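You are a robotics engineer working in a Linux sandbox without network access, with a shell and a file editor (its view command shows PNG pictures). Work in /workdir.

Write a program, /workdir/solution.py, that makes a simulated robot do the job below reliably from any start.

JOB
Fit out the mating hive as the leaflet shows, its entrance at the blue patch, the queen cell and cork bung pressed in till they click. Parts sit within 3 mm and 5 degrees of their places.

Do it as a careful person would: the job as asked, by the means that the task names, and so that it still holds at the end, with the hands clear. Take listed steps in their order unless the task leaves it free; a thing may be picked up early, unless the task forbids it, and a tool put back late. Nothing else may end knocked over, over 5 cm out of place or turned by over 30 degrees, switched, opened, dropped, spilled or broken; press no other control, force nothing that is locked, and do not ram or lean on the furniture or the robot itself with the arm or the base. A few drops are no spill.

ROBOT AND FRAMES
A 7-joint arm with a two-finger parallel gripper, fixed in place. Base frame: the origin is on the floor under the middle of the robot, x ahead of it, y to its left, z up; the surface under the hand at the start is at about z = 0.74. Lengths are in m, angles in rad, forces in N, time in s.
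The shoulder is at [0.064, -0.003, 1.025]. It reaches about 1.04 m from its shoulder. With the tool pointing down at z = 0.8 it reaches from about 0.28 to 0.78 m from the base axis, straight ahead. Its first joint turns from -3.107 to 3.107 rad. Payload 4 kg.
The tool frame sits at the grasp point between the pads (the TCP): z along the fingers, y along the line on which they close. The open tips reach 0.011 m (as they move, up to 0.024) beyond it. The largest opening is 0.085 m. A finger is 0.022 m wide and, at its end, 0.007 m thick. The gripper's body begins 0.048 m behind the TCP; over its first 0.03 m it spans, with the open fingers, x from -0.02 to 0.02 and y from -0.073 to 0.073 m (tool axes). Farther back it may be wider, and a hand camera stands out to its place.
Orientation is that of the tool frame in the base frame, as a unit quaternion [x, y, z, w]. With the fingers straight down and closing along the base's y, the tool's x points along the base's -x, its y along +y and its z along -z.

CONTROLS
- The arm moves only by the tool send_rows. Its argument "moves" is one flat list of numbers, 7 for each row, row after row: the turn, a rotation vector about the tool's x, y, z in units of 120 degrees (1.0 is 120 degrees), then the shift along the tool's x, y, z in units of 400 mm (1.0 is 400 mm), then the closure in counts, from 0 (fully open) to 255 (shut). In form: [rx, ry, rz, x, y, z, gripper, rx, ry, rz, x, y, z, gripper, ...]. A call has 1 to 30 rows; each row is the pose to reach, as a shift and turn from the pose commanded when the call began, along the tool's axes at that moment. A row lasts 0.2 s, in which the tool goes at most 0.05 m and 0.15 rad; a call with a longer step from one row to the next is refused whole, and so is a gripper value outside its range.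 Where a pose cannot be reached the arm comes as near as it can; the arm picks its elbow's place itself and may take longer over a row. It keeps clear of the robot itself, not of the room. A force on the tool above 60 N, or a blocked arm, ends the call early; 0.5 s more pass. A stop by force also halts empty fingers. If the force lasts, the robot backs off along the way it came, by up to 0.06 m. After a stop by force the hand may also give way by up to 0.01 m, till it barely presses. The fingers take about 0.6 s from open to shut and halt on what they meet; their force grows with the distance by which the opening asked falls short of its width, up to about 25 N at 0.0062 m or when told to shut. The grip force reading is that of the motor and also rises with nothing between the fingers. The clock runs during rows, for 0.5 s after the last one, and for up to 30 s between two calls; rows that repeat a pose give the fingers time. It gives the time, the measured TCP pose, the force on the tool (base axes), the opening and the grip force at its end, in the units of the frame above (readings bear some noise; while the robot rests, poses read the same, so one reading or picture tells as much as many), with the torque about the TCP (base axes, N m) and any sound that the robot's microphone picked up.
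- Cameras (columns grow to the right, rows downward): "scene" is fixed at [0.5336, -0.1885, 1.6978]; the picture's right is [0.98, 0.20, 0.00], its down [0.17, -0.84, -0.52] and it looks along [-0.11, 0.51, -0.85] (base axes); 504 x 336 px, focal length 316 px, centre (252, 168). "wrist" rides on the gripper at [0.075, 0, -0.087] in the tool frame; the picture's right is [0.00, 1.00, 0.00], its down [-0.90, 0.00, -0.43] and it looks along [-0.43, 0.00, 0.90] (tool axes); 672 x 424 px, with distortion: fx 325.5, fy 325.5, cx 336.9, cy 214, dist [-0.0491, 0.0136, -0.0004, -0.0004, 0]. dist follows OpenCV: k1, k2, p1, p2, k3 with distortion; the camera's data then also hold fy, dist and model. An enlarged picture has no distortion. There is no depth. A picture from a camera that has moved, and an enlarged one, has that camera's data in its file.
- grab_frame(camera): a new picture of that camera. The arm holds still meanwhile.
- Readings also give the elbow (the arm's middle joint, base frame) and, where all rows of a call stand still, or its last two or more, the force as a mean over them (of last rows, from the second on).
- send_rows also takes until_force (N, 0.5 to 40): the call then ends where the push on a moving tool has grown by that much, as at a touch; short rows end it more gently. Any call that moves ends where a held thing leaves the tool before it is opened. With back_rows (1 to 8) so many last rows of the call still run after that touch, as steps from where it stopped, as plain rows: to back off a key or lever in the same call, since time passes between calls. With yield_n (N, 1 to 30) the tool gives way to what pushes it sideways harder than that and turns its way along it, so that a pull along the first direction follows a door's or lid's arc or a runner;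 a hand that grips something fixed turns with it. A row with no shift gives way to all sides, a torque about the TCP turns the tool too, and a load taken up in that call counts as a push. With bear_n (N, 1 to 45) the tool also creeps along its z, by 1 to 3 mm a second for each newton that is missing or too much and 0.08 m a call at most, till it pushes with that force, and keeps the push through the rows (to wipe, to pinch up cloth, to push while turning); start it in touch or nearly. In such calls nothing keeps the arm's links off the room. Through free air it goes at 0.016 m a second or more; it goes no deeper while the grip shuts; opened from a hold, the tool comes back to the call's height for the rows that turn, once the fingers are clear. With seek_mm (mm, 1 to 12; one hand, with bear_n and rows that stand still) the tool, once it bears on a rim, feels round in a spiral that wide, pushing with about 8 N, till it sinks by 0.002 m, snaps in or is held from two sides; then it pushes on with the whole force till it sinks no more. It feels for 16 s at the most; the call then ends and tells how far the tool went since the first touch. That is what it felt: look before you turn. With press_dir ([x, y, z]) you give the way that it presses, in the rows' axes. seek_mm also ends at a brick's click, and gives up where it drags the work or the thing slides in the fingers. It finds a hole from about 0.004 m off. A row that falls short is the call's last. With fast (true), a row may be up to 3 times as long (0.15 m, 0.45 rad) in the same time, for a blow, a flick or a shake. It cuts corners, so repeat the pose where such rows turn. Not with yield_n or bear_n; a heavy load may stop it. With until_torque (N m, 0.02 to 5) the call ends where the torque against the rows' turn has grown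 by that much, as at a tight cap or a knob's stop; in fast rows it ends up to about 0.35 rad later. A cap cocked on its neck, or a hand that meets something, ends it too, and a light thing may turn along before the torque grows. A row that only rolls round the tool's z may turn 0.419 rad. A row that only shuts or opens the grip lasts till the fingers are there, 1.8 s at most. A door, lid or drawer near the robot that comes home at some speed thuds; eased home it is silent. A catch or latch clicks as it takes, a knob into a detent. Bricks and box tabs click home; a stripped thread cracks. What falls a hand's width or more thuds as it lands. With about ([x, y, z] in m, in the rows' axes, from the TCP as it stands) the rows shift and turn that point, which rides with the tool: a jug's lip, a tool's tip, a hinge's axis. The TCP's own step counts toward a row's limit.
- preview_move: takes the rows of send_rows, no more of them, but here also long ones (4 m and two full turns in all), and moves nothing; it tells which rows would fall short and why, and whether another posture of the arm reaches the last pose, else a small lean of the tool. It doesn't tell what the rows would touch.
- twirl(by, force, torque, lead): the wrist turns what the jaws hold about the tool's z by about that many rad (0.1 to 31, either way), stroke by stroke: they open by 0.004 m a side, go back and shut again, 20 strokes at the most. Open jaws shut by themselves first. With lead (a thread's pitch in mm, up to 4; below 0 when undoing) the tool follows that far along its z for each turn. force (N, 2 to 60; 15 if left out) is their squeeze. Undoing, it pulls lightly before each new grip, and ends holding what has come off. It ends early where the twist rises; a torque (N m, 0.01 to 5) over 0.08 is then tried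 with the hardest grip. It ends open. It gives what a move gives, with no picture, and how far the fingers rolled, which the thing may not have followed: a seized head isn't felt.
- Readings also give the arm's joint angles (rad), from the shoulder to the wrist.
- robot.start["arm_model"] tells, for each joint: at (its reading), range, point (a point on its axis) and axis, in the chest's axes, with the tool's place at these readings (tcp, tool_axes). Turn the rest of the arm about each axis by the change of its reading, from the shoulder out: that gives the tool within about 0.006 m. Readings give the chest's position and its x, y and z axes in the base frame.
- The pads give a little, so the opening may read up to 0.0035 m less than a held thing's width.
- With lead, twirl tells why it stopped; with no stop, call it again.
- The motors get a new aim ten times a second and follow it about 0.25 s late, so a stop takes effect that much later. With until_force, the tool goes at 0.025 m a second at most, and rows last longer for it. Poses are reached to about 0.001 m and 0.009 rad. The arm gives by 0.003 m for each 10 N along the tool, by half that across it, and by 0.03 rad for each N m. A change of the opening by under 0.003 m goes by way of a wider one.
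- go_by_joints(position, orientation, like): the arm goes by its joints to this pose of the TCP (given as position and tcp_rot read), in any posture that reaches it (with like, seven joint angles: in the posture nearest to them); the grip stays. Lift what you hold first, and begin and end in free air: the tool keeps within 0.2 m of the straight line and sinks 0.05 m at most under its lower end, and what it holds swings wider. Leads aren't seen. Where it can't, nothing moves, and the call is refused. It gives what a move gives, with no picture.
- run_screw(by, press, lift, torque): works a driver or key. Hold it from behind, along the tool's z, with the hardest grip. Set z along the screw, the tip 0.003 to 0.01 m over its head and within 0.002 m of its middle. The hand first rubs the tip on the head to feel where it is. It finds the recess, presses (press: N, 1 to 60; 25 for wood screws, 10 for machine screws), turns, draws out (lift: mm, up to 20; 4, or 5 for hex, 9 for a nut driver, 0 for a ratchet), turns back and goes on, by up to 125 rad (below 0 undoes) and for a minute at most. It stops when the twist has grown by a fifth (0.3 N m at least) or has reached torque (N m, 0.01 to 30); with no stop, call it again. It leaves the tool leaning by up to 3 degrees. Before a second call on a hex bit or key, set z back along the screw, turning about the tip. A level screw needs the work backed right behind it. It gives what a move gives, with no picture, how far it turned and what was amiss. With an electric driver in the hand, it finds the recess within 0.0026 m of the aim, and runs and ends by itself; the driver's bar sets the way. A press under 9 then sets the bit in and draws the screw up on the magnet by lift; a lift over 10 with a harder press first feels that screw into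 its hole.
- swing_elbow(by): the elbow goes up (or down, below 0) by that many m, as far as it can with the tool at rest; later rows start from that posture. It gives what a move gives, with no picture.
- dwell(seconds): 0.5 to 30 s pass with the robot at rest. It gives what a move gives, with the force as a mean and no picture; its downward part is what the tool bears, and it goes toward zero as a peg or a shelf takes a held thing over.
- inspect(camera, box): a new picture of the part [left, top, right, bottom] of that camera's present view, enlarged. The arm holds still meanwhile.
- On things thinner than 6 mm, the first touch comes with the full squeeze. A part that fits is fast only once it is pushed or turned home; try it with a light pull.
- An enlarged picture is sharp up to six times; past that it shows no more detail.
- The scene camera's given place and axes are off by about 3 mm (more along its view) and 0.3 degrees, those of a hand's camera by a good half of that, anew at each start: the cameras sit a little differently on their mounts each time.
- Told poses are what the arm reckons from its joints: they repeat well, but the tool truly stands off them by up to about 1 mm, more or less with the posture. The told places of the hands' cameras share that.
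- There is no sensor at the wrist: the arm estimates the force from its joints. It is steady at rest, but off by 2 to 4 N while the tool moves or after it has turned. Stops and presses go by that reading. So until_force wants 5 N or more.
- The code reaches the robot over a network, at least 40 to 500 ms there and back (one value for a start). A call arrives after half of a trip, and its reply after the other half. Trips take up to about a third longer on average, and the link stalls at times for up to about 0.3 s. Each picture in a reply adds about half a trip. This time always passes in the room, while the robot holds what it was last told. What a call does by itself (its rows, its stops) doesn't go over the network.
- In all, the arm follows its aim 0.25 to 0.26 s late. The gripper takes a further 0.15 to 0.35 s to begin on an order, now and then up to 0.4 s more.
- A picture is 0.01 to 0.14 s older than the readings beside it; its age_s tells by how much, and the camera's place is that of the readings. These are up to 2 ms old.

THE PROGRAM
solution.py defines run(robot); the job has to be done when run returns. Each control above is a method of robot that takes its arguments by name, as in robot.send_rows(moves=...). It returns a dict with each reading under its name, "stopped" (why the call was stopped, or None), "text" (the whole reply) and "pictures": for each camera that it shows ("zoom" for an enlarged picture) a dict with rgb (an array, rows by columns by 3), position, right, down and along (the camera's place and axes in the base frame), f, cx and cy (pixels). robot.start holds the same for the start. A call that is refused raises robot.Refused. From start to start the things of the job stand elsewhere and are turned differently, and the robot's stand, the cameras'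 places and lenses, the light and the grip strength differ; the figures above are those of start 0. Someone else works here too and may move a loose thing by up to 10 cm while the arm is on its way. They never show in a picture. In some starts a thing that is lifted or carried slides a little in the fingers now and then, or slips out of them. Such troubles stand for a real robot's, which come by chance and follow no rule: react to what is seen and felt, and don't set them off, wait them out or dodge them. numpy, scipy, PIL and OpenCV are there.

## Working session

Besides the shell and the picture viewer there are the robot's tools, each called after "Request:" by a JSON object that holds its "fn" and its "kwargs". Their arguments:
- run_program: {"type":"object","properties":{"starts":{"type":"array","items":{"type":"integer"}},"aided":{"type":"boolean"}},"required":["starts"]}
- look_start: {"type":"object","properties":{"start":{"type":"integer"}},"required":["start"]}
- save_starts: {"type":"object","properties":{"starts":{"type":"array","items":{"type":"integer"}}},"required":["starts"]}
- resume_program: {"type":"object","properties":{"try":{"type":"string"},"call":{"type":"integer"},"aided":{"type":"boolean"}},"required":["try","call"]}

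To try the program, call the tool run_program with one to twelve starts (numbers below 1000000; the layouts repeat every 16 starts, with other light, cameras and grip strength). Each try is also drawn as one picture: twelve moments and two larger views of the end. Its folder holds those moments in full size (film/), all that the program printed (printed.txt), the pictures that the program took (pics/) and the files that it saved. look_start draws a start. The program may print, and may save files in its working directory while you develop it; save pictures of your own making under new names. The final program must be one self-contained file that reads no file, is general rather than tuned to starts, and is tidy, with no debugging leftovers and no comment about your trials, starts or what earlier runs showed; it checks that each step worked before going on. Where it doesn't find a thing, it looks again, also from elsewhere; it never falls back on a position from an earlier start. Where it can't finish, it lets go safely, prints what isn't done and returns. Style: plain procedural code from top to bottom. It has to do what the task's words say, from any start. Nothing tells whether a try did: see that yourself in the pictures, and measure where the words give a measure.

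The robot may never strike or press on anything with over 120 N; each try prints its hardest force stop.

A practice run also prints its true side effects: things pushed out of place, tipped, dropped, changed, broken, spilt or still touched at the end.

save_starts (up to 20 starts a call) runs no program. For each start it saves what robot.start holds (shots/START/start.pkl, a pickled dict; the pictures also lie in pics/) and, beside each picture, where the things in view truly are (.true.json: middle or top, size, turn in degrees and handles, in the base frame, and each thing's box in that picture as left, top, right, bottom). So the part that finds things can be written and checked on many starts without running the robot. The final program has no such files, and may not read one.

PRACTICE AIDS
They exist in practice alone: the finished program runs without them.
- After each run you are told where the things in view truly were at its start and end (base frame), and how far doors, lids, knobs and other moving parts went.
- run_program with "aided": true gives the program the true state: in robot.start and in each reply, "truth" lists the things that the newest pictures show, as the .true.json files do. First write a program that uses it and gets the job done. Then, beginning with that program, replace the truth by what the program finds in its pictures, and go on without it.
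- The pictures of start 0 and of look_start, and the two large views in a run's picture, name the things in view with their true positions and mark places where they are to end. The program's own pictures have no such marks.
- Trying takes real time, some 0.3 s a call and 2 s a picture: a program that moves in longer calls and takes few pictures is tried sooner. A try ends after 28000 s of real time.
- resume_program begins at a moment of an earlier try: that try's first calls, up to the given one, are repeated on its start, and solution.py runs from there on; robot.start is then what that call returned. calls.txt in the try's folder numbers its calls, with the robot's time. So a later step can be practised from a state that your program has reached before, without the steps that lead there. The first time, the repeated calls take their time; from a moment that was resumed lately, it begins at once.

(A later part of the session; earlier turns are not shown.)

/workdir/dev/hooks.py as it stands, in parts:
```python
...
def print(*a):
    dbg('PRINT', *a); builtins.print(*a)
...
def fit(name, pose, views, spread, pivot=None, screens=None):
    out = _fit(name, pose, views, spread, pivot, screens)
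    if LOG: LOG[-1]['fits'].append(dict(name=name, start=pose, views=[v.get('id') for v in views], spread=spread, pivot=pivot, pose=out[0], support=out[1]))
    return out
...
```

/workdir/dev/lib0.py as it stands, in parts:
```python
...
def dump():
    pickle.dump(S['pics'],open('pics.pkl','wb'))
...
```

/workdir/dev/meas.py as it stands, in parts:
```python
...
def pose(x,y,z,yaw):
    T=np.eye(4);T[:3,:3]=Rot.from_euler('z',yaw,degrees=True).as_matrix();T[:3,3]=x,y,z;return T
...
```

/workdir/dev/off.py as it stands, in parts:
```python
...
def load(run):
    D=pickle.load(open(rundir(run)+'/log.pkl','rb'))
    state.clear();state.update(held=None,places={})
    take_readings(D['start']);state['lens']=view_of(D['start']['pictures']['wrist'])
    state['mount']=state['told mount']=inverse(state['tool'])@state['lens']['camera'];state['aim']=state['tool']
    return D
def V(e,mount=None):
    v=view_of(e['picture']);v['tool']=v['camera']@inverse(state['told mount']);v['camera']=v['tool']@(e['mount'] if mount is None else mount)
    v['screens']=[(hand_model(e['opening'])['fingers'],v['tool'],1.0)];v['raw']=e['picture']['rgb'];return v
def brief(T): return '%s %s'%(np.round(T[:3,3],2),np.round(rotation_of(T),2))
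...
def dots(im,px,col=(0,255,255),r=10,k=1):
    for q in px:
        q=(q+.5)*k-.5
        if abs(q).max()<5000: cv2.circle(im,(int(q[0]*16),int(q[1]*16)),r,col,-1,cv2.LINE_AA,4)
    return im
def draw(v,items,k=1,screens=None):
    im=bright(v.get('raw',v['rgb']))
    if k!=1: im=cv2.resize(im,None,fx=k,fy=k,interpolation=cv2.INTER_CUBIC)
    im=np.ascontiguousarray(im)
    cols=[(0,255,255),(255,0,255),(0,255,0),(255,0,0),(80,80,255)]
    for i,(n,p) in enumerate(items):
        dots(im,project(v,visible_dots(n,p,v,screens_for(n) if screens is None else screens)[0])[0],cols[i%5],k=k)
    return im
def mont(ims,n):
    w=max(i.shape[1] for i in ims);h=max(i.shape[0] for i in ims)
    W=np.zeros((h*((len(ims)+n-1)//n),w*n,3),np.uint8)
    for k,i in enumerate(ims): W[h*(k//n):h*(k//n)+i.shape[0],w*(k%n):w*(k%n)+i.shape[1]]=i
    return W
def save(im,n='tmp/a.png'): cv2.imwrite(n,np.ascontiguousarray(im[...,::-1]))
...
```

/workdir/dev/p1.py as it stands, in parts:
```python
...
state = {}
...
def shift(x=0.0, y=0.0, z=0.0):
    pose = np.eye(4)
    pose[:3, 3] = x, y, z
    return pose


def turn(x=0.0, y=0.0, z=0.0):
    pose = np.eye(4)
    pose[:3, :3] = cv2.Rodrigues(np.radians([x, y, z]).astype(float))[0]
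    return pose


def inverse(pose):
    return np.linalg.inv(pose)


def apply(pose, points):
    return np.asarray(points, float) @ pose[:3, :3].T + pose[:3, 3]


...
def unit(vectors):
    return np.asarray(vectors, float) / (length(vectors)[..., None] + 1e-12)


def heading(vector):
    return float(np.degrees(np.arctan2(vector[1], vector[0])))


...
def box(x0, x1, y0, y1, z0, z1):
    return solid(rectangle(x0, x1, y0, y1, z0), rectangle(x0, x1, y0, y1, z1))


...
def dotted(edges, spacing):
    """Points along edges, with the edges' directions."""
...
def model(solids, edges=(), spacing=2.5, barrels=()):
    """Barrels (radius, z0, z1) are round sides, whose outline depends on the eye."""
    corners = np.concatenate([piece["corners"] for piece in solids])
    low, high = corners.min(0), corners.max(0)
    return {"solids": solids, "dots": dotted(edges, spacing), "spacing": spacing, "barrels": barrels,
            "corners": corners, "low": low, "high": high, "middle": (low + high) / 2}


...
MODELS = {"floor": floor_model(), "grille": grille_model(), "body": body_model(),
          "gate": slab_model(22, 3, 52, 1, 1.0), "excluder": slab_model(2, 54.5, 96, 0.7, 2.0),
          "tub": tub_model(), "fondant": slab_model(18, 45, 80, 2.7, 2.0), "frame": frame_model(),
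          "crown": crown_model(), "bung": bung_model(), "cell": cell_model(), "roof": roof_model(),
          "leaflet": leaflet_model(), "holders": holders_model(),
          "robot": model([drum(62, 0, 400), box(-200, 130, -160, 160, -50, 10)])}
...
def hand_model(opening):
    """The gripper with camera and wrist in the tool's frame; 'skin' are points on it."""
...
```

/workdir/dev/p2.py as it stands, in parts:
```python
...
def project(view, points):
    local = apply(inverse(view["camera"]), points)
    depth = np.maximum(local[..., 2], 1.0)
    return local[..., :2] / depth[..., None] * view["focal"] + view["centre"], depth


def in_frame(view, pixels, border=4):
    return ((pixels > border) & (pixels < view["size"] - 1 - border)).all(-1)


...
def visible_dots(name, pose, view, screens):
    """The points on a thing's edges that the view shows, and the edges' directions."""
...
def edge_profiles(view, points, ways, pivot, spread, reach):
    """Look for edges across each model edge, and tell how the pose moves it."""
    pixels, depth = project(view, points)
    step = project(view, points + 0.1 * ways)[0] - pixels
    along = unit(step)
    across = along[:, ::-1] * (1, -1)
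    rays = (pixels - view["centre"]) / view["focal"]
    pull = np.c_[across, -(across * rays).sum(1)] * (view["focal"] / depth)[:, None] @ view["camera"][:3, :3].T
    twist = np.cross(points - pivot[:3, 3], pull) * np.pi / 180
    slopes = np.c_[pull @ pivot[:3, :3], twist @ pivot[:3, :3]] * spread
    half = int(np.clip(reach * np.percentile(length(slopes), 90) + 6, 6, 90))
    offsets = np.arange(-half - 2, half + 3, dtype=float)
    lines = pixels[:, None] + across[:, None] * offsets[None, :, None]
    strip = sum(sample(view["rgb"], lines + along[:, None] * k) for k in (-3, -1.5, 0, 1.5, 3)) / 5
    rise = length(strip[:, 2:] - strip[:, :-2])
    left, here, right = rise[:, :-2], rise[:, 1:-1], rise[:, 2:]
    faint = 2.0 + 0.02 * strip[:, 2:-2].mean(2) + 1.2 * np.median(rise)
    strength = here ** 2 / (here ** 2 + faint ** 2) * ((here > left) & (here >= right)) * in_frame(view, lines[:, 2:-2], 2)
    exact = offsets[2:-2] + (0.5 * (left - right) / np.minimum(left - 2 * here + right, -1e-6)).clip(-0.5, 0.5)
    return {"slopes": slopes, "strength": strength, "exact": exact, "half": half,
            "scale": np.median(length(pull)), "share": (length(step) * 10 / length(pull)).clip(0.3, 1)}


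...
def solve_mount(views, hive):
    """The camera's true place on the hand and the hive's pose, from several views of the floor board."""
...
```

Request:
{"fn": "run_program", "kwargs": {"starts": [24,25,26,27,28,29,30,31], "aided": true}}

```text
start 24: the program ran to its end; ended at 51 s after 27 calls; force stops 0; side effects: none; picture: runs/010_start24/film.png
truly, at the start (base frame, m): hive body middle [0.594, 0.338, 0.79], turned 87.0 degrees; floor grille middle [0.332, 0.094, 0.748], turned -88.0 degrees; feeder tub middle [0.379, -0.195, 0.786], turned -101.0 degrees; comb frame middle [0.555, -0.215, 0.788], turned -90.0 degrees; fondant block middle [0.393, -0.089, 0.78], turned -91.0 degrees; comb frame middle [0.555, -0.255, 0.788], turned -90.0 degrees; comb frame middle [0.555, -0.295, 0.788], turned -90.0 degrees; comb frame middle [0.555, -0.335, 0.788], turned -90.0 degrees; entrance gate middle [0.325, -0.005, 0.771], turned -90.0 degrees; comb frame middle [0.555, -0.375, 0.788], turned -90.0 degrees; crown board middle [0.382, -0.388, 0.753], turned -93.0 degrees; hive roof middle [0.376, 0.313, 0.769], turned -92.0 degrees; queen excluder middle [0.555, -0.422, 0.796], turned -90.0 degrees; queen cell middle [0.481, 0.191, 0.759], turned -173.0 degrees; cork bung middle [0.421, -0.015, 0.75], turned 41.0 degrees; leaflet middle [0.836, -0.021, 0.873], turned -85.0 degrees
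truly, at the end (base frame, m): hive body middle [0.594, 0.338, 0.79], turned 87.0 degrees; floor grille middle [0.332, 0.094, 0.748], turned -88.0 degrees; feeder tub middle [0.379, -0.195, 0.786], turned -101.0 degrees; comb frame middle [0.555, -0.215, 0.788], turned -90.0 degrees; fondant block middle [0.393, -0.089, 0.78], turned -91.0 degrees; comb frame middle [0.555, -0.255, 0.788], turned -90.0 degrees; comb frame middle [0.555, -0.295, 0.788], turned -90.0 degrees; comb frame middle [0.555, -0.335, 0.788], turned -90.0 degrees; entrance gate middle [0.325, -0.005, 0.771], turned -90.0 degrees; comb frame middle [0.555, -0.375, 0.788], turned -90.0 degrees; crown board middle [0.382, -0.388, 0.753], turned -93.0 degrees; hive roof middle [0.376, 0.313, 0.769], turned -92.0 degrees; queen excluder middle [0.555, -0.422, 0.796], turned -90.0 degrees; queen cell middle [0.481, 0.191, 0.759], turned -173.0 degrees; cork bung middle [0.421, -0.015, 0.75], turned 41.0 degrees; leaflet middle [0.836, -0.021, 0.873], turned -85.0 degrees

start 25: the program ran to its end; ended at 56 s after 27 calls; force stops 0; side effects: none; picture: runs/010_start25/film.png
truly, at the start (base frame, m): hive body middle [0.299, 0.761, 0.79], turned -60.0 degrees; floor grille middle [0.28, 0.339, 0.748], turned -45.0 degrees; feeder tub middle [0.482, 0.188, 0.786], turned -51.0 degrees; comb frame middle [0.651, 0.276, 0.788], turned -45.0 degrees; fondant block middle [0.419, 0.229, 0.78], turned -37.0 degrees; comb frame middle [0.679, 0.247, 0.788], turned -45.0 degrees; comb frame middle [0.707, 0.219, 0.788], turned -45.0 degrees; comb frame middle [0.735, 0.191, 0.788], turned -45.0 degrees; entrance gate middle [0.339, 0.262, 0.771], turned -45.0 degrees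; comb frame middle [0.764, 0.162, 0.788], turned -45.0 degrees; crown board middle [0.616, 0.055, 0.753], turned -50.0 degrees; hive roof middle [0.096, 0.665, 0.769], turned -44.0 degrees; queen excluder middle [0.797, 0.129, 0.796], turned -45.0 degrees; queen cell middle [0.267, 0.534, 0.759], turned -103.0 degrees; cork bung middle [0.346, 0.518, 0.75], turned -115.0 degrees
truly, at the end (base frame, m): hive body middle [0.299, 0.761, 0.79], turned -60.0 degrees; floor grille middle [0.28, 0.339, 0.748], turned -45.0 degrees; feeder tub middle [0.482, 0.188, 0.786], turned -51.0 degrees; comb frame middle [0.651, 0.276, 0.788], turned -45.0 degrees; fondant block middle [0.419, 0.229, 0.78], turned -37.0 degrees; comb frame middle [0.679, 0.247, 0.788], turned -45.0 degrees; comb frame middle [0.707, 0.219, 0.788], turned -45.0 degrees; comb frame middle [0.735, 0.191, 0.788], turned -45.0 degrees; entrance gate middle [0.339, 0.262, 0.771], turned -45.0 degrees; comb frame middle [0.764, 0.162, 0.788], turned -45.0 degrees; crown board middle [0.616, 0.055, 0.753], turned -50.0 degrees; hive roof middle [0.096, 0.665, 0.769], turned -44.0 degrees; queen excluder middle [0.797, 0.129, 0.796], turned -45.0 degrees; queen cell middle [0.267, 0.534, 0.759], turned -103.0 degrees; cork bung middle [0.346, 0.518, 0.75], turned -115.0 degrees; leaflet middle [0.722, 0.491, 0.873], turned -49.0 degrees

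start 26: the program ran to its end; ended at 65 s after 27 calls; force stops 0; side effects: none; picture: runs/010_start26/film.png
truly, at the start (base frame, m): hive body middle [0.596, 0.391, 0.79], turned 86.0 degrees; floor grille middle [0.343, 0.141, 0.748], turned -101.0 degrees; feeder tub middle [0.354, -0.195, 0.786], turned -117.0 degrees; comb frame middle [0.555, -0.215, 0.788], turned -90.0 degrees; fondant block middle [0.387, -0.072, 0.78], turned -136.0 degrees; comb frame middle [0.555, -0.255, 0.788], turned -90.0 degrees; comb frame middle [0.555, -0.295, 0.788], turned -90.0 degrees; comb frame middle [0.555, -0.335, 0.788], turned -90.0 degrees; entrance gate middle [0.325, -0.005, 0.771], turned -90.0 degrees; comb frame middle [0.555, -0.375, 0.788], turned -90.0 degrees; crown board middle [0.374, -0.446, 0.753], turned -97.0 degrees; hive roof middle [0.379, 0.372, 0.769], turned 89.0 degrees; queen excluder middle [0.555, -0.422, 0.796], turned -90.0 degrees; queen cell middle [0.45, 0.133, 0.759], turned -10.0 degrees; cork bung middle [0.405, 0.023, 0.75], turned 4.0 degrees
truly, at the end (base frame, m): hive body middle [0.596, 0.391, 0.79], turned 86.0 degrees; floor grille middle [0.343, 0.141, 0.748], turned -101.0 degrees; feeder tub middle [0.354, -0.195, 0.786], turned -117.0 degrees; comb frame middle [0.555, -0.215, 0.788], turned -90.0 degrees; fondant block middle [0.387, -0.072, 0.78], turned -136.0 degrees; comb frame middle [0.555, -0.255, 0.788], turned -90.0 degrees; comb frame middle [0.555, -0.295, 0.788], turned -90.0 degrees; comb frame middle [0.555, -0.335, 0.788], turned -90.0 degrees; entrance gate middle [0.325, -0.005, 0.771], turned -90.0 degrees; comb frame middle [0.555, -0.375, 0.788], turned -90.0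 degrees; crown board middle [0.374, -0.446, 0.753], turned -97.0 degrees; hive roof middle [0.379, 0.372, 0.769], turned 89.0 degrees; queen excluder middle [0.555, -0.422, 0.796], turned -90.0 degrees; queen cell middle [0.45, 0.133, 0.759], turned -10.0 degrees; cork bung middle [0.405, 0.023, 0.75], turned 4.0 degrees; leaflet middle [0.843, 0.029, 0.873], turned -81.0 degrees

start 27: the program ran to its end; ended at 59 s after 27 calls; force stops 0; side effects: none; picture: runs/010_start27/film.png
truly, at the start (base frame, m): hive body middle [0.193, 0.729, 0.79], turned -49.0 degrees; floor grille middle [0.15, 0.386, 0.748], turned -41.0 degrees; feeder tub middle [0.638, 0.379, 0.786], turned -137.0 degrees; comb frame middle [0.545, 0.311, 0.788], turned -45.0 degrees; fondant block middle [0.346, 0.224, 0.78], turned -46.0 degrees; comb frame middle [0.573, 0.283, 0.788], turned -45.0 degrees; comb frame middle [0.601, 0.254, 0.788], turned -45.0 degrees; comb frame middle [0.629, 0.226, 0.788], turned -45.0 degrees; entrance gate middle [0.233, 0.297, 0.771], turned -45.0 degrees; comb frame middle [0.658, 0.198, 0.788], turned -45.0 degrees; crown board middle [0.523, 0.083, 0.753], turned -41.0 degrees; hive roof middle [0.039, 0.602, 0.769], turned -53.0 degrees; queen excluder middle [0.691, 0.164, 0.796], turned -45.0 degrees; queen cell middle [0.223, 0.428, 0.762], turned 45.0 degrees; cork bung middle [0.316, 0.313, 0.75], turned 133.0 degrees
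truly, at the end (base frame, m): hive body middle [0.193, 0.729, 0.79], turned -49.0 degrees; floor grille middle [0.15, 0.386, 0.748], turned -41.0 degrees; feeder tub middle [0.638, 0.379, 0.786], turned -137.0 degrees; comb frame middle [0.545, 0.311, 0.788], turned -45.0 degrees; fondant block middle [0.346, 0.224, 0.78], turned -46.0 degrees; comb frame middle [0.573, 0.283, 0.788], turned -45.0 degrees; comb frame middle [0.601, 0.254, 0.788], turned -45.0 degrees; comb frame middle [0.629, 0.226, 0.788], turned -45.0 degrees; entrance gate middle [0.233, 0.297, 0.771], turned -45.0 degrees; comb frame middle [0.658, 0.198, 0.788], turned -45.0 degrees; crown board middle [0.523, 0.083, 0.753], turned -41.0 degrees; hive roof middle [0.039, 0.602, 0.769], turned -53.0 degrees; queen excluder middle [0.691, 0.164, 0.796], turned -45.0 degrees; queen cell middle [0.223, 0.428, 0.762], turned 45.0 degrees; cork bung middle [0.316, 0.313, 0.75], turned 133.0 degrees; leaflet middle [0.615, 0.641, 0.873], turned -53.0 degrees

start 28: the program ran to its end; ended at 50 s after 27 calls; force stops 0; side effects: none; picture: runs/010_start28/film.png
truly, at the start (base frame, m): hive body middle [0.214, 0.802, 0.79], turned -122.0 degrees; floor grille middle [0.129, 0.407, 0.748], turned -52.0 degrees; feeder tub middle [0.361, 0.251, 0.786], turned -58.0 degrees; comb frame middle [0.509, 0.346, 0.788], turned -45.0 degrees; fondant block middle [0.29, 0.32, 0.78], turned 160.0 degrees; comb frame middle [0.537, 0.318, 0.788], turned -45.0 degrees; comb frame middle [0.566, 0.29, 0.788], turned -45.0 degrees; comb frame middle [0.594, 0.262, 0.788], turned -45.0 degrees; entrance gate middle [0.198, 0.332, 0.771], turned -45.0 degrees; comb frame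 middle [0.622, 0.233, 0.788], turned -45.0 degrees; crown board middle [0.515, 0.112, 0.753], turned -40.0 degrees; hive roof middle [0.028, 0.627, 0.769], turned -49.0 degrees; queen excluder middle [0.656, 0.2, 0.796], turned -45.0 degrees; queen cell middle [0.187, 0.463, 0.762], turned 45.0 degrees; cork bung middle [0.269, 0.398, 0.75], turned 52.0 degrees
truly, at the end (base frame, m): hive body middle [0.214, 0.802, 0.79], turned -122.0 degrees; floor grille middle [0.129, 0.407, 0.748], turned -52.0 degrees; feeder tub middle [0.361, 0.251, 0.786], turned -58.0 degrees; comb frame middle [0.509, 0.346, 0.788], turned -45.0 degrees; fondant block middle [0.29, 0.32, 0.78], turned 160.0 degrees; comb frame middle [0.537, 0.318, 0.788], turned -45.0 degrees; comb frame middle [0.566, 0.29, 0.788], turned -45.0 degrees; comb frame middle [0.594, 0.262, 0.788], turned -45.0 degrees; entrance gate middle [0.198, 0.332, 0.771], turned -45.0 degrees; comb frame middle [0.622, 0.233, 0.788], turned -45.0 degrees; crown board middle [0.515, 0.112, 0.753], turned -40.0 degrees; hive roof middle [0.028, 0.627, 0.769], turned -49.0 degrees; queen excluder middle [0.656, 0.2, 0.796], turned -45.0 degrees; queen cell middle [0.187, 0.463, 0.762], turned 45.0 degrees; cork bung middle [0.269, 0.398, 0.75], turned 52.0 degrees; leaflet middle [0.55, 0.641, 0.873], turned -34.0 degrees

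start 29: the program ran to its end; ended at 50 s after 27 calls; force stops 0; side effects: none; picture: runs/010_start29/film.png
truly, at the start (base frame, m): hive body middle [0.293, 0.667, 0.79], turned -61.0 degrees; floor grille middle [0.277, 0.323, 0.748], turned -46.0 degrees; feeder tub middle [0.478, 0.183, 0.786], turned -49.0 degrees; comb frame middle [0.651, 0.276, 0.788], turned -45.0 degrees; fondant block middle [0.416, 0.229, 0.78], turned 145.0 degrees; comb frame middle [0.679, 0.247, 0.788], turned -45.0 degrees; comb frame middle [0.707, 0.219, 0.788], turned -45.0 degrees; comb frame middle [0.735, 0.191, 0.788], turned -45.0 degrees; entrance gate middle [0.339, 0.262, 0.771], turned -45.0 degrees; comb frame middle [0.764, 0.162, 0.788], turned -45.0 degrees; crown board middle [0.616, 0.052, 0.753], turned -42.0 degrees; hive roof middle [0.152, 0.52, 0.769], turned -45.0 degrees; queen excluder middle [0.797, 0.129, 0.796], turned -45.0 degrees; queen cell middle [0.329, 0.392, 0.762], turned 45.0 degrees; cork bung middle [0.391, 0.3, 0.75], turned -128.0 degrees
truly, at the end (base frame, m): hive body middle [0.293, 0.667, 0.79], turned -61.0 degrees; floor grille middle [0.277, 0.323, 0.748], turned -46.0 degrees; feeder tub middle [0.478, 0.183, 0.786], turned -49.0 degrees; comb frame middle [0.651, 0.276, 0.788], turned -45.0 degrees; fondant block middle [0.416, 0.229, 0.78], turned 145.0 degrees; comb frame middle [0.679, 0.247, 0.788], turned -45.0 degrees; comb frame middle [0.707, 0.219, 0.788], turned -45.0 degrees; comb frame middle [0.735, 0.191, 0.788], turned -45.0 degrees; entrance gate middle [0.339, 0.262, 0.771], turned -45.0 degrees; comb frame middle [0.764, 0.162, 0.788], turned -45.0 degrees; crown board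 middle [0.616, 0.052, 0.753], turned -42.0 degrees; hive roof middle [0.152, 0.52, 0.769], turned -45.0 degrees; queen excluder middle [0.797, 0.129, 0.796], turned -45.0 degrees; queen cell middle [0.329, 0.392, 0.762], turned 45.0 degrees; cork bung middle [0.391, 0.3, 0.75], turned -128.0 degrees; leaflet middle [0.762, 0.56, 0.873], turned -55.0 degrees

start 30: the program ran to its end; ended at 58 s after 27 calls; force stops 0; side effects: none; picture: runs/010_start30/film.png
truly, at the start (base frame, m): hive body middle [0.593, 0.346, 0.79], turned -93.0 degrees; floor grille middle [0.343, 0.144, 0.748], turned -93.0 degrees; feeder tub middle [0.371, -0.128, 0.786], turned -83.0 degrees; comb frame middle [0.555, -0.165, 0.788], turned -90.0 degrees; fondant block middle [0.348, -0.016, 0.78], turned -87.0 degrees; comb frame middle [0.555, -0.205, 0.788], turned -90.0 degrees; comb frame middle [0.555, -0.245, 0.788], turned -90.0 degrees; comb frame middle [0.555, -0.285, 0.788], turned -90.0 degrees; entrance gate middle [0.325, 0.045, 0.771], turned -90.0 degrees; comb frame middle [0.555, -0.325, 0.788], turned -90.0 degrees; crown board middle [0.384, -0.358, 0.753], turned -89.0 degrees; hive roof middle [0.39, 0.36, 0.769], turned -93.0 degrees; queen excluder middle [0.555, -0.372, 0.796], turned -90.0 degrees; queen cell middle [0.41, 0.145, 0.762], turned 0.0 degrees; cork bung middle [0.42, 0.082, 0.75], turned 19.0 degrees; leaflet middle [0.837, -0.043, 0.873], turned -77.0 degrees
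truly, at the end (base frame, m): hive body middle [0.593, 0.346, 0.79], turned -93.0 degrees; floor grille middle [0.343, 0.144, 0.748], turned -93.0 degrees; feeder tub middle [0.371, -0.128, 0.786], turned -83.0 degrees; comb frame middle [0.555, -0.165, 0.788], turned -90.0 degrees; fondant block middle [0.348, -0.016, 0.78], turned -87.0 degrees; comb frame middle [0.555, -0.205, 0.788], turned -90.0 degrees; comb frame middle [0.555, -0.245, 0.788], turned -90.0 degrees; comb frame middle [0.555, -0.285, 0.788], turned -90.0 degrees; entrance gate middle [0.325, 0.045, 0.771], turned -90.0 degrees; comb frame middle [0.555, -0.325, 0.788], turned -90.0 degrees; crown board middle [0.384, -0.358, 0.753], turned -89.0 degrees; hive roof middle [0.39, 0.36, 0.769], turned -93.0 degrees; queen excluder middle [0.555, -0.372, 0.796], turned -90.0 degrees; queen cell middle [0.41, 0.145, 0.762], turned 0.0 degrees; cork bung middle [0.42, 0.082, 0.75], turned 19.0 degrees; leaflet middle [0.837, -0.043, 0.873], turned -77.0 degrees

start 31: the program ran to its end; ended at 50 s after 27 calls; force stops 0; side effects: none; picture: runs/010_start31/film.png
truly, at the start (base frame, m): hive body middle [0.171, 0.718, 0.79], turned -59.0 degrees; floor grille middle [0.174, 0.375, 0.748], turned -45.0 degrees; feeder tub middle [0.426, 0.127, 0.786], turned 133.0 degrees; comb frame middle [0.545, 0.311, 0.788], turned -45.0 degrees; fondant block middle [0.358, 0.248, 0.78], turned -87.0 degrees; comb frame middle [0.573, 0.283, 0.788], turned -45.0 degrees; comb frame middle [0.601, 0.254, 0.788], turned -45.0 degrees; comb frame middle [0.629, 0.226, 0.788], turned -45.0 degrees; entrance gate middle [0.233, 0.297, 0.771], turned -45.0 degrees; comb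 frame middle [0.658, 0.198, 0.788], turned -45.0 degrees; crown board middle [0.61, -0.018, 0.753], turned 141.0 degrees; hive roof middle [0.048, 0.547, 0.769], turned -45.0 degrees; queen excluder middle [0.691, 0.164, 0.796], turned -45.0 degrees; queen cell middle [0.206, 0.466, 0.752], turned -133.0 degrees; cork bung middle [0.298, 0.347, 0.75], turned 12.0 degrees
truly, at the end (base frame, m): hive body middle [0.171, 0.718, 0.79], turned -59.0 degrees; floor grille middle [0.174, 0.375, 0.748], turned -45.0 degrees; feeder tub middle [0.426, 0.127, 0.786], turned 133.0 degrees; comb frame middle [0.545, 0.311, 0.788], turned -45.0 degrees; fondant block middle [0.358, 0.248, 0.78], turned -87.0 degrees; comb frame middle [0.573, 0.283, 0.788], turned -45.0 degrees; comb frame middle [0.601, 0.254, 0.788], turned -45.0 degrees; comb frame middle [0.629, 0.226, 0.788], turned -45.0 degrees; entrance gate middle [0.233, 0.297, 0.771], turned -45.0 degrees; comb frame middle [0.658, 0.198, 0.788], turned -45.0 degrees; crown board middle [0.61, -0.018, 0.753], turned 141.0 degrees; hive roof middle [0.048, 0.547, 0.769], turned -45.0 degrees; queen excluder middle [0.691, 0.164, 0.796], turned -45.0 degrees; queen cell middle [0.206, 0.466, 0.752], turned -133.0 degrees; cork bung middle [0.298, 0.347, 0.75], turned 12.0 degrees
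```

```bash
cd /workdir
cat >> dev/off.py <<'EOF'
SURV=sorted(glob.glob('runs/009_*'))+sorted(glob.glob('runs/010_*'))
EOF
cat > tmp/t.py <<'EOF'
exec(open('/workdir/dev/off.py').read())
ims=[];C={}
for run in SURV:
    D=load(run);L=D['log'];hive=L[0]['hive']
    m,h,n,r=solve_mount([V(e) for e in L[1:4]+L[5:]],hive)
    C[run]=(m,h)
    print(run[-2:],brief(state['told mount']),'|',brief(m),'|',brief(h),n,r.x[:6],round(state['lens']['focal'],1))
    v=V(L[4],m);im=draw(v,[])
    dots(im,project(v,apply(v['tool'],hand_model(85)['skin']))[0],(255,0,0));ims.append(im[130:])
pickle.dump(C,open('tmp/cal.pkl','wb'))
save(mont(ims[:15],3))
EOF
python3 tmp/t.py
```

```text
16 [ 76.6  -0.7 -87.9] [-20.06 -20.02  88.45] | [ 79.97  -1.37 -88.34] [-20.22 -19.86  88.43] | [441.19 484.25 768.38] [  0.   0. -45.] 9 [-0.67 -2.85 -1.85  0.    0.2   0.03] 325.5
17 [ 75.9  -1.  -87.8] [-19.94 -20.02  88.37] | [ 76.31   1.17 -91.11] [-19.81 -20.22  88.42] | [476.8  448.11 768.13] [  0.     0.   -45.04] 9 [ 2.17  1.05 -3.17 -0.04 -0.22  0.01] 325.5
18 [ 76.6   0.7 -87.9] [-19.89 -19.97  88.36] | [ 77.49   0.65 -87.35] [-19.74 -19.86  88.34] | [503.01  30.36 768.19] [ -0.    -0.   -90.04] 9 [-0.05 -1.04  0.11  0.17 -0.02 -0.04] 325.5
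19 [ 74.11   1.31 -87.8 ] [-19.96 -19.86  88.37] | [ 72.82   1.69 -86.56] [-19.85 -19.82  88.3 ] | [443.46 485.15 768.3 ] [  0.     0.   -45.11] 9 [ 0.38  0.64  1.67  0.08 -0.03 -0.09] 325.5
20 [ 74.     0.82 -87.9 ] [-20.09 -20.1   88.44] | [ 76.2  -0.7 -86.1] [-20.24 -20.16  88.5 ] | [479.56 451.33 768.48] [  0.   0. -45.] 9 [-1.53 -2.76  0.67 -0.14  0.04  0.08] 325.5
21 [ 75.8  -1.1 -88. ] [-19.94 -20.06  88.39] | [ 74.92  -2.12 -88.16] [-20.01 -20.1   88.37] | [504.72  29.02 768.48] [  0.   0. -90.] 9 [-1.02  0.86  0.23 -0.08  0.02 -0.  ] 325.5
22 [ 73.78   0.78 -87.55] [-20.07 -20.03  88.36] | [ 73.75   1.64 -88.88] [-19.91 -19.92  88.38] | [408.05 521.76 768.46] [  0.     0.   -44.96] 9 [ 0.86  0.6  -1.19  0.17 -0.03 -0.01] 325.5
23 [ 73.5   0.7 -87.7] [-19.97 -19.96  88.4 ] | [ 75.26  -1.09 -88.59] [-20.18 -19.78  88.47] | [407.87 449.95 768.36] [  0.   0. -45.] 9 [-1.79 -1.21 -1.56 -0.02  0.23  0.13] 325.5
24 [ 74.5  -1.2 -87.7] [-19.97 -19.91  88.39] | [ 75.74  -1.38 -88.26] [-19.85 -20.05  88.54] | [555.68 -20.55 767.99] [  0.     0.   -89.94] 9 [-0.18 -0.88 -1.04 -0.   -0.19  0.12] 325.5
25 [ 73.9    1.55 -88.  ] [-20.   -19.89  88.38] | [ 73.56   2.52 -86.47] [-19.96 -19.9   88.62] | [513.84 415.87 768.74] [  0.     0.   -45.01] 9 [ 0.96 -0.35  1.53  0.04 -0.08  0.22] 325.5
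26 [ 76.8   0.2 -87.8] [-20.01 -19.92  88.45] | [ 78.34  -0.54 -90.42] [-20.01 -19.7   88.55] | [553.16 -19.46 768.31] [ -0.    -0.   -90.03] 9 [-0.74 -0.26 -3.03  0.15  0.12  0.11] 325.5
27 [ 73.5    1.05 -88.1 ] [-20.16 -19.93  88.27] | [ 72.23   0.32 -83.75] [-20.27 -19.77  88.37] | [408.78 451.56 768.52] [  0.     0.   -45.02] 9 [-0.75 -0.73  4.47  0.04  0.15  0.13] 325.5
28 [ 76.3   0.8 -87.9] [-20.01 -19.98  88.41] | [ 73.7   -0.99 -84.5 ] [-19.79 -19.89  88.45] | [369.94 486.07 768.62] [  0.     0.   -45.02] 9 [-1.79  0.89  4.18  0.19 -0.09 -0.  ] 325.5
29 [ 73.92  -1.35 -87.75] [-20.02 -19.93  88.33] | [ 73.18  -2.73 -87.88] [-20.08 -19.96  88.28] | [515.14 413.44 768.12] [  0.     0.   -45.02] 10 [-1.38  0.72  0.2  -0.06  0.03 -0.04] 325.5
30 [ 76.   -1.3 -88.2] [-19.96 -19.9   88.42] | [ 78.68  -0.97 -88.49] [-19.7  -19.82  88.43] | [554.19  29.43 768.27] [ -0.    -0.   -90.03] 9 [ 0.33 -2.29 -1.41  0.22 -0.11 -0.04] 325.5
31 [ 76.4  -0.6 -87.7] [-20.04 -19.92  88.35] | [ 77.4   -3.05 -87.35] [-20.09 -19.68  88.51] | [405.09 449.08 768.21] [  0.     0.   -45.02] 9 [-2.45 -1.05 -0.12  0.13  0.15  0.18] 325.5
```

View /workdir/tmp/a.png

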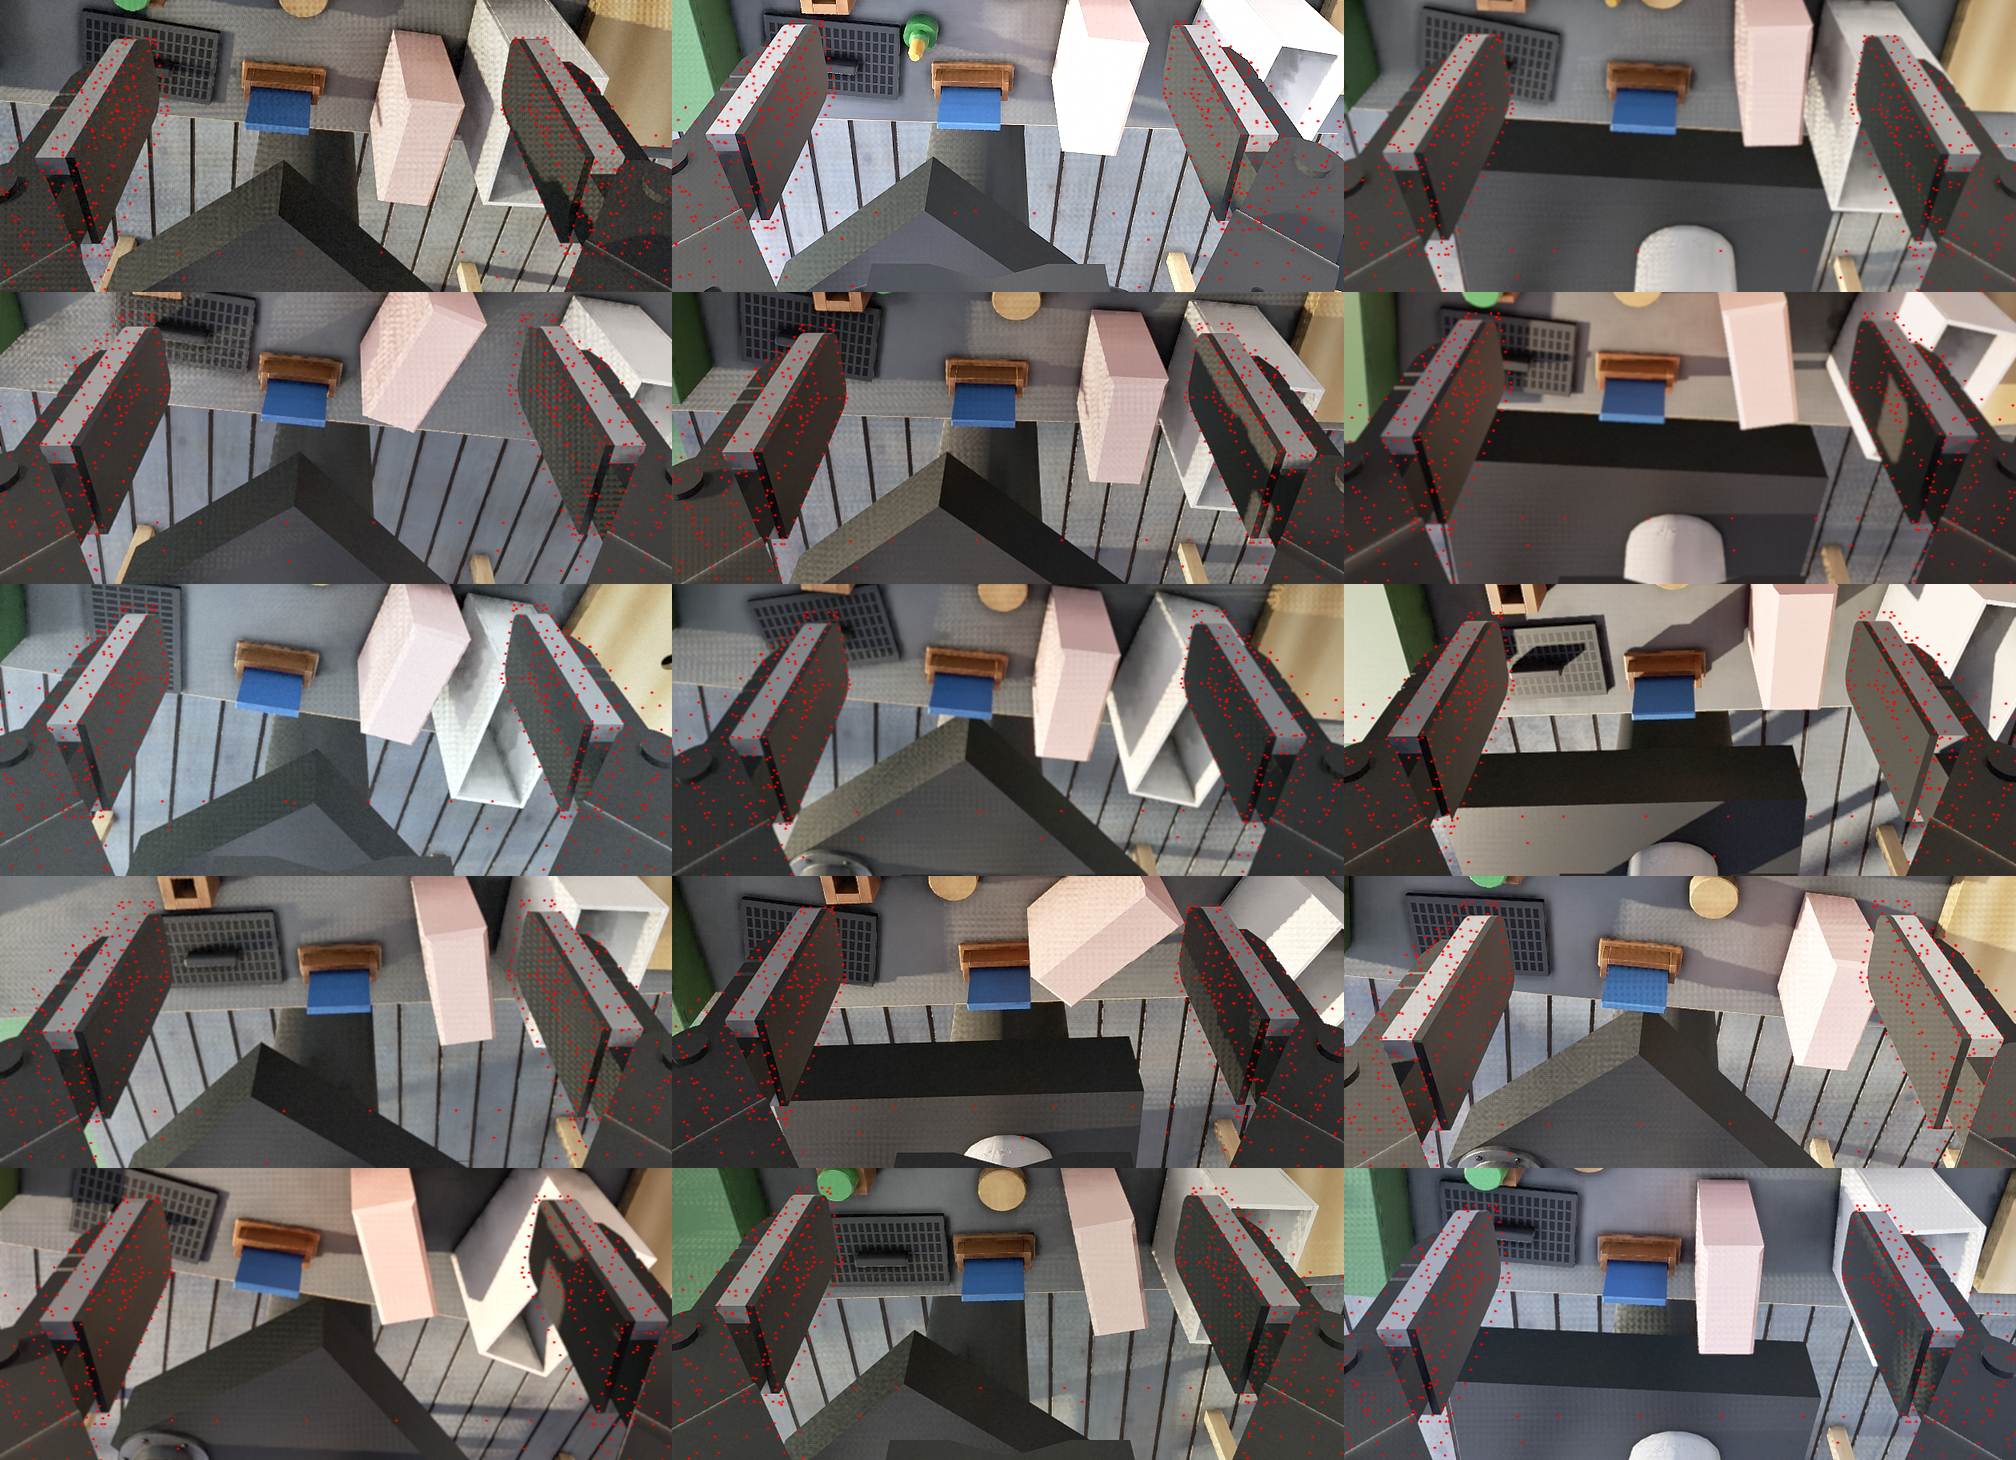

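```bash
cd /workdir && cat > tmp/bundle.py <<'EOF'
exec(open('/workdir/dev/off.py').read())
C=pickle.load(open('tmp/cal.pkl','rb'))
def fedges(q):
    pad,t1,t2,zb,tip,hw=q;E=[]
    for s in(-1,1):
        E+=[((hw,s*y,zb+1),(hw,s*y,zb+32)) for y in(pad,pad+t1,pad+t2)]
        E+=[((-hw,s*pad,zb+1),(-hw,s*pad,zb+32)),((hw,s*(pad+1.5),zb),(hw,s*(pad+7),zb)),((-6,s*pad,tip),(6,s*pad,tip)),((-10,s*pad,zb),(10,s*pad,zb))]
    return E
def fpts(q): return dotted(fedges(q),.77)
def matches(v,P,W,pose,win):
    pts=apply(pose,P);ways=W@pose[:3,:3].T
    f=edge_profiles(v,pts,ways,np.eye(4),np.zeros(6),0)
    px=project(v,pts)[0];al=unit(project(v,pts+.1*ways)[0]-px);ac=al[:,::-1]*(1,-1)
    w=f['strength']*np.exp(-.5*(f['exact']/win)**2);j=w.argmax(1);r=np.arange(len(j));ok=(w[r,j]>.3)&in_frame(v,px)
    return ok,px+ac*f['exact'][r,j][:,None],ac
q=np.array([43.,1.3,7.6,-27.3,10.2,11])
data=[]
for run in SURV:
    D=load(run);L=D['log'];m,h=C[run];told=state['told mount']
    obs=[]
    for e in L[1:4]+L[5:]:
        v=V(e,m);p,s,_=fit('floor',h,[v],(3,3,3,.5,.5,.5))
        if s<.5: continue
        P,W=visible_dots('floor',p,v,[])
        if len(P)<250: continue
        ok,t,ac=matches(v,P,W,np.eye(4),1.2)
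        obs.append((dict(focal=v['focal'],centre=v['centre'],tool=v['tool']),apply(inverse(p),P)[ok][::2],t[ok][::2],ac[ok][::2]))
    v=V(L[4],m)
    data.append(dict(run=run,told=told,obs=obs,fv=v,m=m,h=h))
EX=['f','cx','cy','k1','asp']
def proj2(v,cam,ex,P):
    l=apply(inverse(cam),P);u=l[:,:2]/l[:,2:];u=u*(1+ex[3]/100*(u**2).sum(1)[:,None])*(1+ex[0]/100)*(1,1+ex[4]/100)+ex[1:3]/325.5
    return u*v['focal']+v['centre']
PR=np.array([float(a) for a in sys.argv[1:6]])
for it in range(3):
    MODELS['fingers']=model([box(-1,1,-1,1,-9,-8)],fedges(q),.77);MODELS['fingers']['low']=np.array([-11,-50,-28]);MODELS['fingers']['high']=np.array([11,50,10])
    A=np.zeros((6,6));b=np.zeros(6)
    for d in data:
        v=d['fv'];p,s,_=fit('fingers',v['tool'],[dict(v,screens=[])],(2,2,2,.2,.2,.2),screens=[])
        P,W=fpts(q);ok,t,ac=matches(v,P,W,p,2.5 if it==0 else 1.3);n=len(d['obs'])
        def res(x):
            m=d['told']@shift(*x[6:9])@turn(*x[9:12]);ex=x[12:17];h=shift(*x[17:20])@turn(z=x[20])
            R=[x[:6]/3,x[6:12]/(1.7,1.7,2.5,.17,.17,.17),ex/PR,[(x[19]-768)/.7]]
            R.append(((proj2(v,m,ex,fpts(q+x[:6])[0][ok])-t[ok])*ac[ok]).sum(1)/2)
            for i,(w,P,tt,aa) in enumerate(d['obs']):
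                nu=x[21+6*i:27+6*i];R.append(nu/(.25,.25,.25,.04,.04,.04))
                R.append(((proj2(w,w['tool']@shift(*nu[:3])@turn(*nu[3:])@m,ex,apply(h,P))-tt)*aa).sum(1)/1.)
            return np.concatenate(R)
        x=np.r_[np.zeros(17),d['h'][:3,3],heading(d['h'][:3,0]),np.zeros(6*n)]
        for k in range(2):
            r=res(x);J=np.array([(res(x+1e-4*e)-r)/1e-4 for e in np.eye(len(x))]).T
            x[6:]-=np.linalg.lstsq(J[:,6:],r,rcond=None)[0]
        r=res(x);H=J.T@J;Hi=np.linalg.inv(H[6:,6:]);A+=H[:6,:6]-H[:6,6:]@Hi@H[6:,:6];b+=J[:,:6].T@r
        d['x']=x
        if it==2: print(d['run'][-2:],'s%.2f'%s,x[6:12],x[12:17],'z %.2f'%x[19],'rms %.3f'%np.sqrt((r**2).mean()),'nu',np.sqrt((x[21:].reshape(-1,6)**2).mean(0)))
    q=q-np.linalg.solve(A,b);print(q,np.sqrt(np.diag(np.linalg.inv(A))))
print('sd',np.sqrt(np.diag(Hi))[:15]);X=np.array([d['x'][6:20] for d in data]);print('mean',X.mean(0));print('std',X.std(0))
EOF
python3 tmp/bundle.py 1 3 3 1 .5
```

```text
[ 42.74   1.55   7.36 -26.69  11.    11.  ] [0.06 0.02 0.03 0.23 0.25 0.02]
[ 42.77   1.55   7.   -26.55  11.11  11.  ] [0.06 0.02 0.04 0.23 0.25 0.02]
16 s0.78 [ 0.97 -0.76 -0.86  0.16  0.1  -0.03] [-0.07  0.86  1.06 -0.15 -0.28] z 768.18 rms 0.419 nu [0.31 0.24 0.13 0.04 0.04 0.02]
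17 s0.84 [ 3.37  1.77 -2.85 -0.01 -0.21 -0.04] [-0.11  0.82  0.4  -0.24 -0.15] z 768.35 rms 0.394 nu [0.25 0.27 0.19 0.04 0.04 0.01]
18 s0.75 [-0.16  1.01  0.12  0.42 -0.14 -0.03] [ 0.09 -0.73  0.22  0.06 -0.1 ] z 768.45 rms 0.357 nu [0.25 0.1  0.23 0.02 0.02 0.01]
19 s0.78 [-1.4  -1.17  1.32 -0.05  0.07 -0.05] [ 0.25 -0.83 -0.75 -0.37 -0.08] z 767.81 rms 0.374 nu [0.23 0.32 0.18 0.04 0.03 0.03]
20 s0.83 [-1.94 -3.42 -0.28 -0.06 -0.07  0.01] [ 0.34 -0.95 -0.92 -0.21  0.02] z 768.63 rms 0.410 nu [0.19 0.17 0.13 0.02 0.02 0.02]
21 s0.77 [ 0.25  0.7   0.21  0.03  0.08 -0.04] [ 0.    1.27 -0.94 -0.07 -0.03] z 768.54 rms 0.456 nu [0.19 0.28 0.21 0.04 0.02 0.02]
22 s0.74 [ 0.03 -0.54 -3.27  0.14 -0.01  0.01] [ 0.66 -0.52 -0.86 -0.22 -0.  ] z 768.36 rms 0.323 nu [0.15 0.18 0.09 0.02 0.02 0.02]
23 s0.74 [-1.93 -3.18 -2.75 -0.06  0.17  0.09] [ 0.55 -0.33 -1.33 -0.23  0.02] z 767.93 rms 0.330 nu [0.19 0.16 0.13 0.03 0.03 0.01]
24 s0.89 [ 1.09 -1.87 -2.18 -0.07 -0.14  0.08] [ 0.3   1.31 -0.6  -0.1  -0.04] z 767.96 rms 0.428 nu [0.19 0.19 0.19 0.02 0.02 0.02]
25 s0.79 [-1.14 -1.96  0.3  -0.05 -0.07  0.26] [ 0.57 -1.62 -0.89 -0.2  -0.13] z 768.17 rms 0.340 nu [0.11 0.27 0.09 0.03 0.01 0.02]
26 s0.78 [-0.87  1.37 -2.82  0.26  0.07  0.09] [-0.14 -0.46  0.49 -0.19 -0.17] z 768.88 rms 0.416 nu [0.32 0.15 0.17 0.02 0.04 0.02]
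27 s0.89 [-2.27 -2.97  3.48 -0.1   0.16  0.15] [ 0.48 -1.12 -1.01 -0.29  0.02] z 767.86 rms 0.416 nu [0.2  0.28 0.08 0.03 0.02 0.01]
28 s0.77 [-2.77  1.96  4.3   0.25 -0.01  0.02] [ 0.15 -0.29  0.45 -0.19 -0.23] z 768.30 rms 0.409 nu [0.26 0.16 0.12 0.02 0.03 0.02]
29 s0.80 [ 0.35  0.26 -1.54 -0.07 -0.02 -0.07] [ 0.46  1.19 -0.61 -0.34 -0.03] z 768.73 rms 0.368 nu [0.14 0.24 0.15 0.02 0.01 0.01]
30 s0.77 [ 2.12 -2.   -1.02  0.34 -0.12 -0.11] [ 0.03  1.31 -0.58 -0.2  -0.13] z 768.25 rms 0.410 nu [0.32 0.26 0.23 0.03 0.02 0.01]
31 s0.79 [-1.11  0.18  0.19  0.16  0.12  0.09] [ 0.04  0.92  1.01 -0.11 -0.33] z 767.88 rms 0.376 nu [0.27 0.28 0.13 0.04 0.04 0.02]
[ 42.77   1.55   6.69 -26.53  11.13  11.  ] [0.06 0.02 0.02 0.23 0.25 0.02]
sd [0.07 0.08 0.15 0.05 0.05 0.03 0.16 0.31 0.39 0.1  0.07 0.16 0.16 0.39 0.04]
mean [ -0.34  -0.66  -0.48   0.08  -0.     0.03   0.23   0.05  -0.3   -0.19  -0.1  471.22 319.16 768.27]
std [  1.62   1.72   2.12   0.16   0.11   0.09   0.25   0.98   0.75   0.1    0.11  58.62 210.47   0.32]
```

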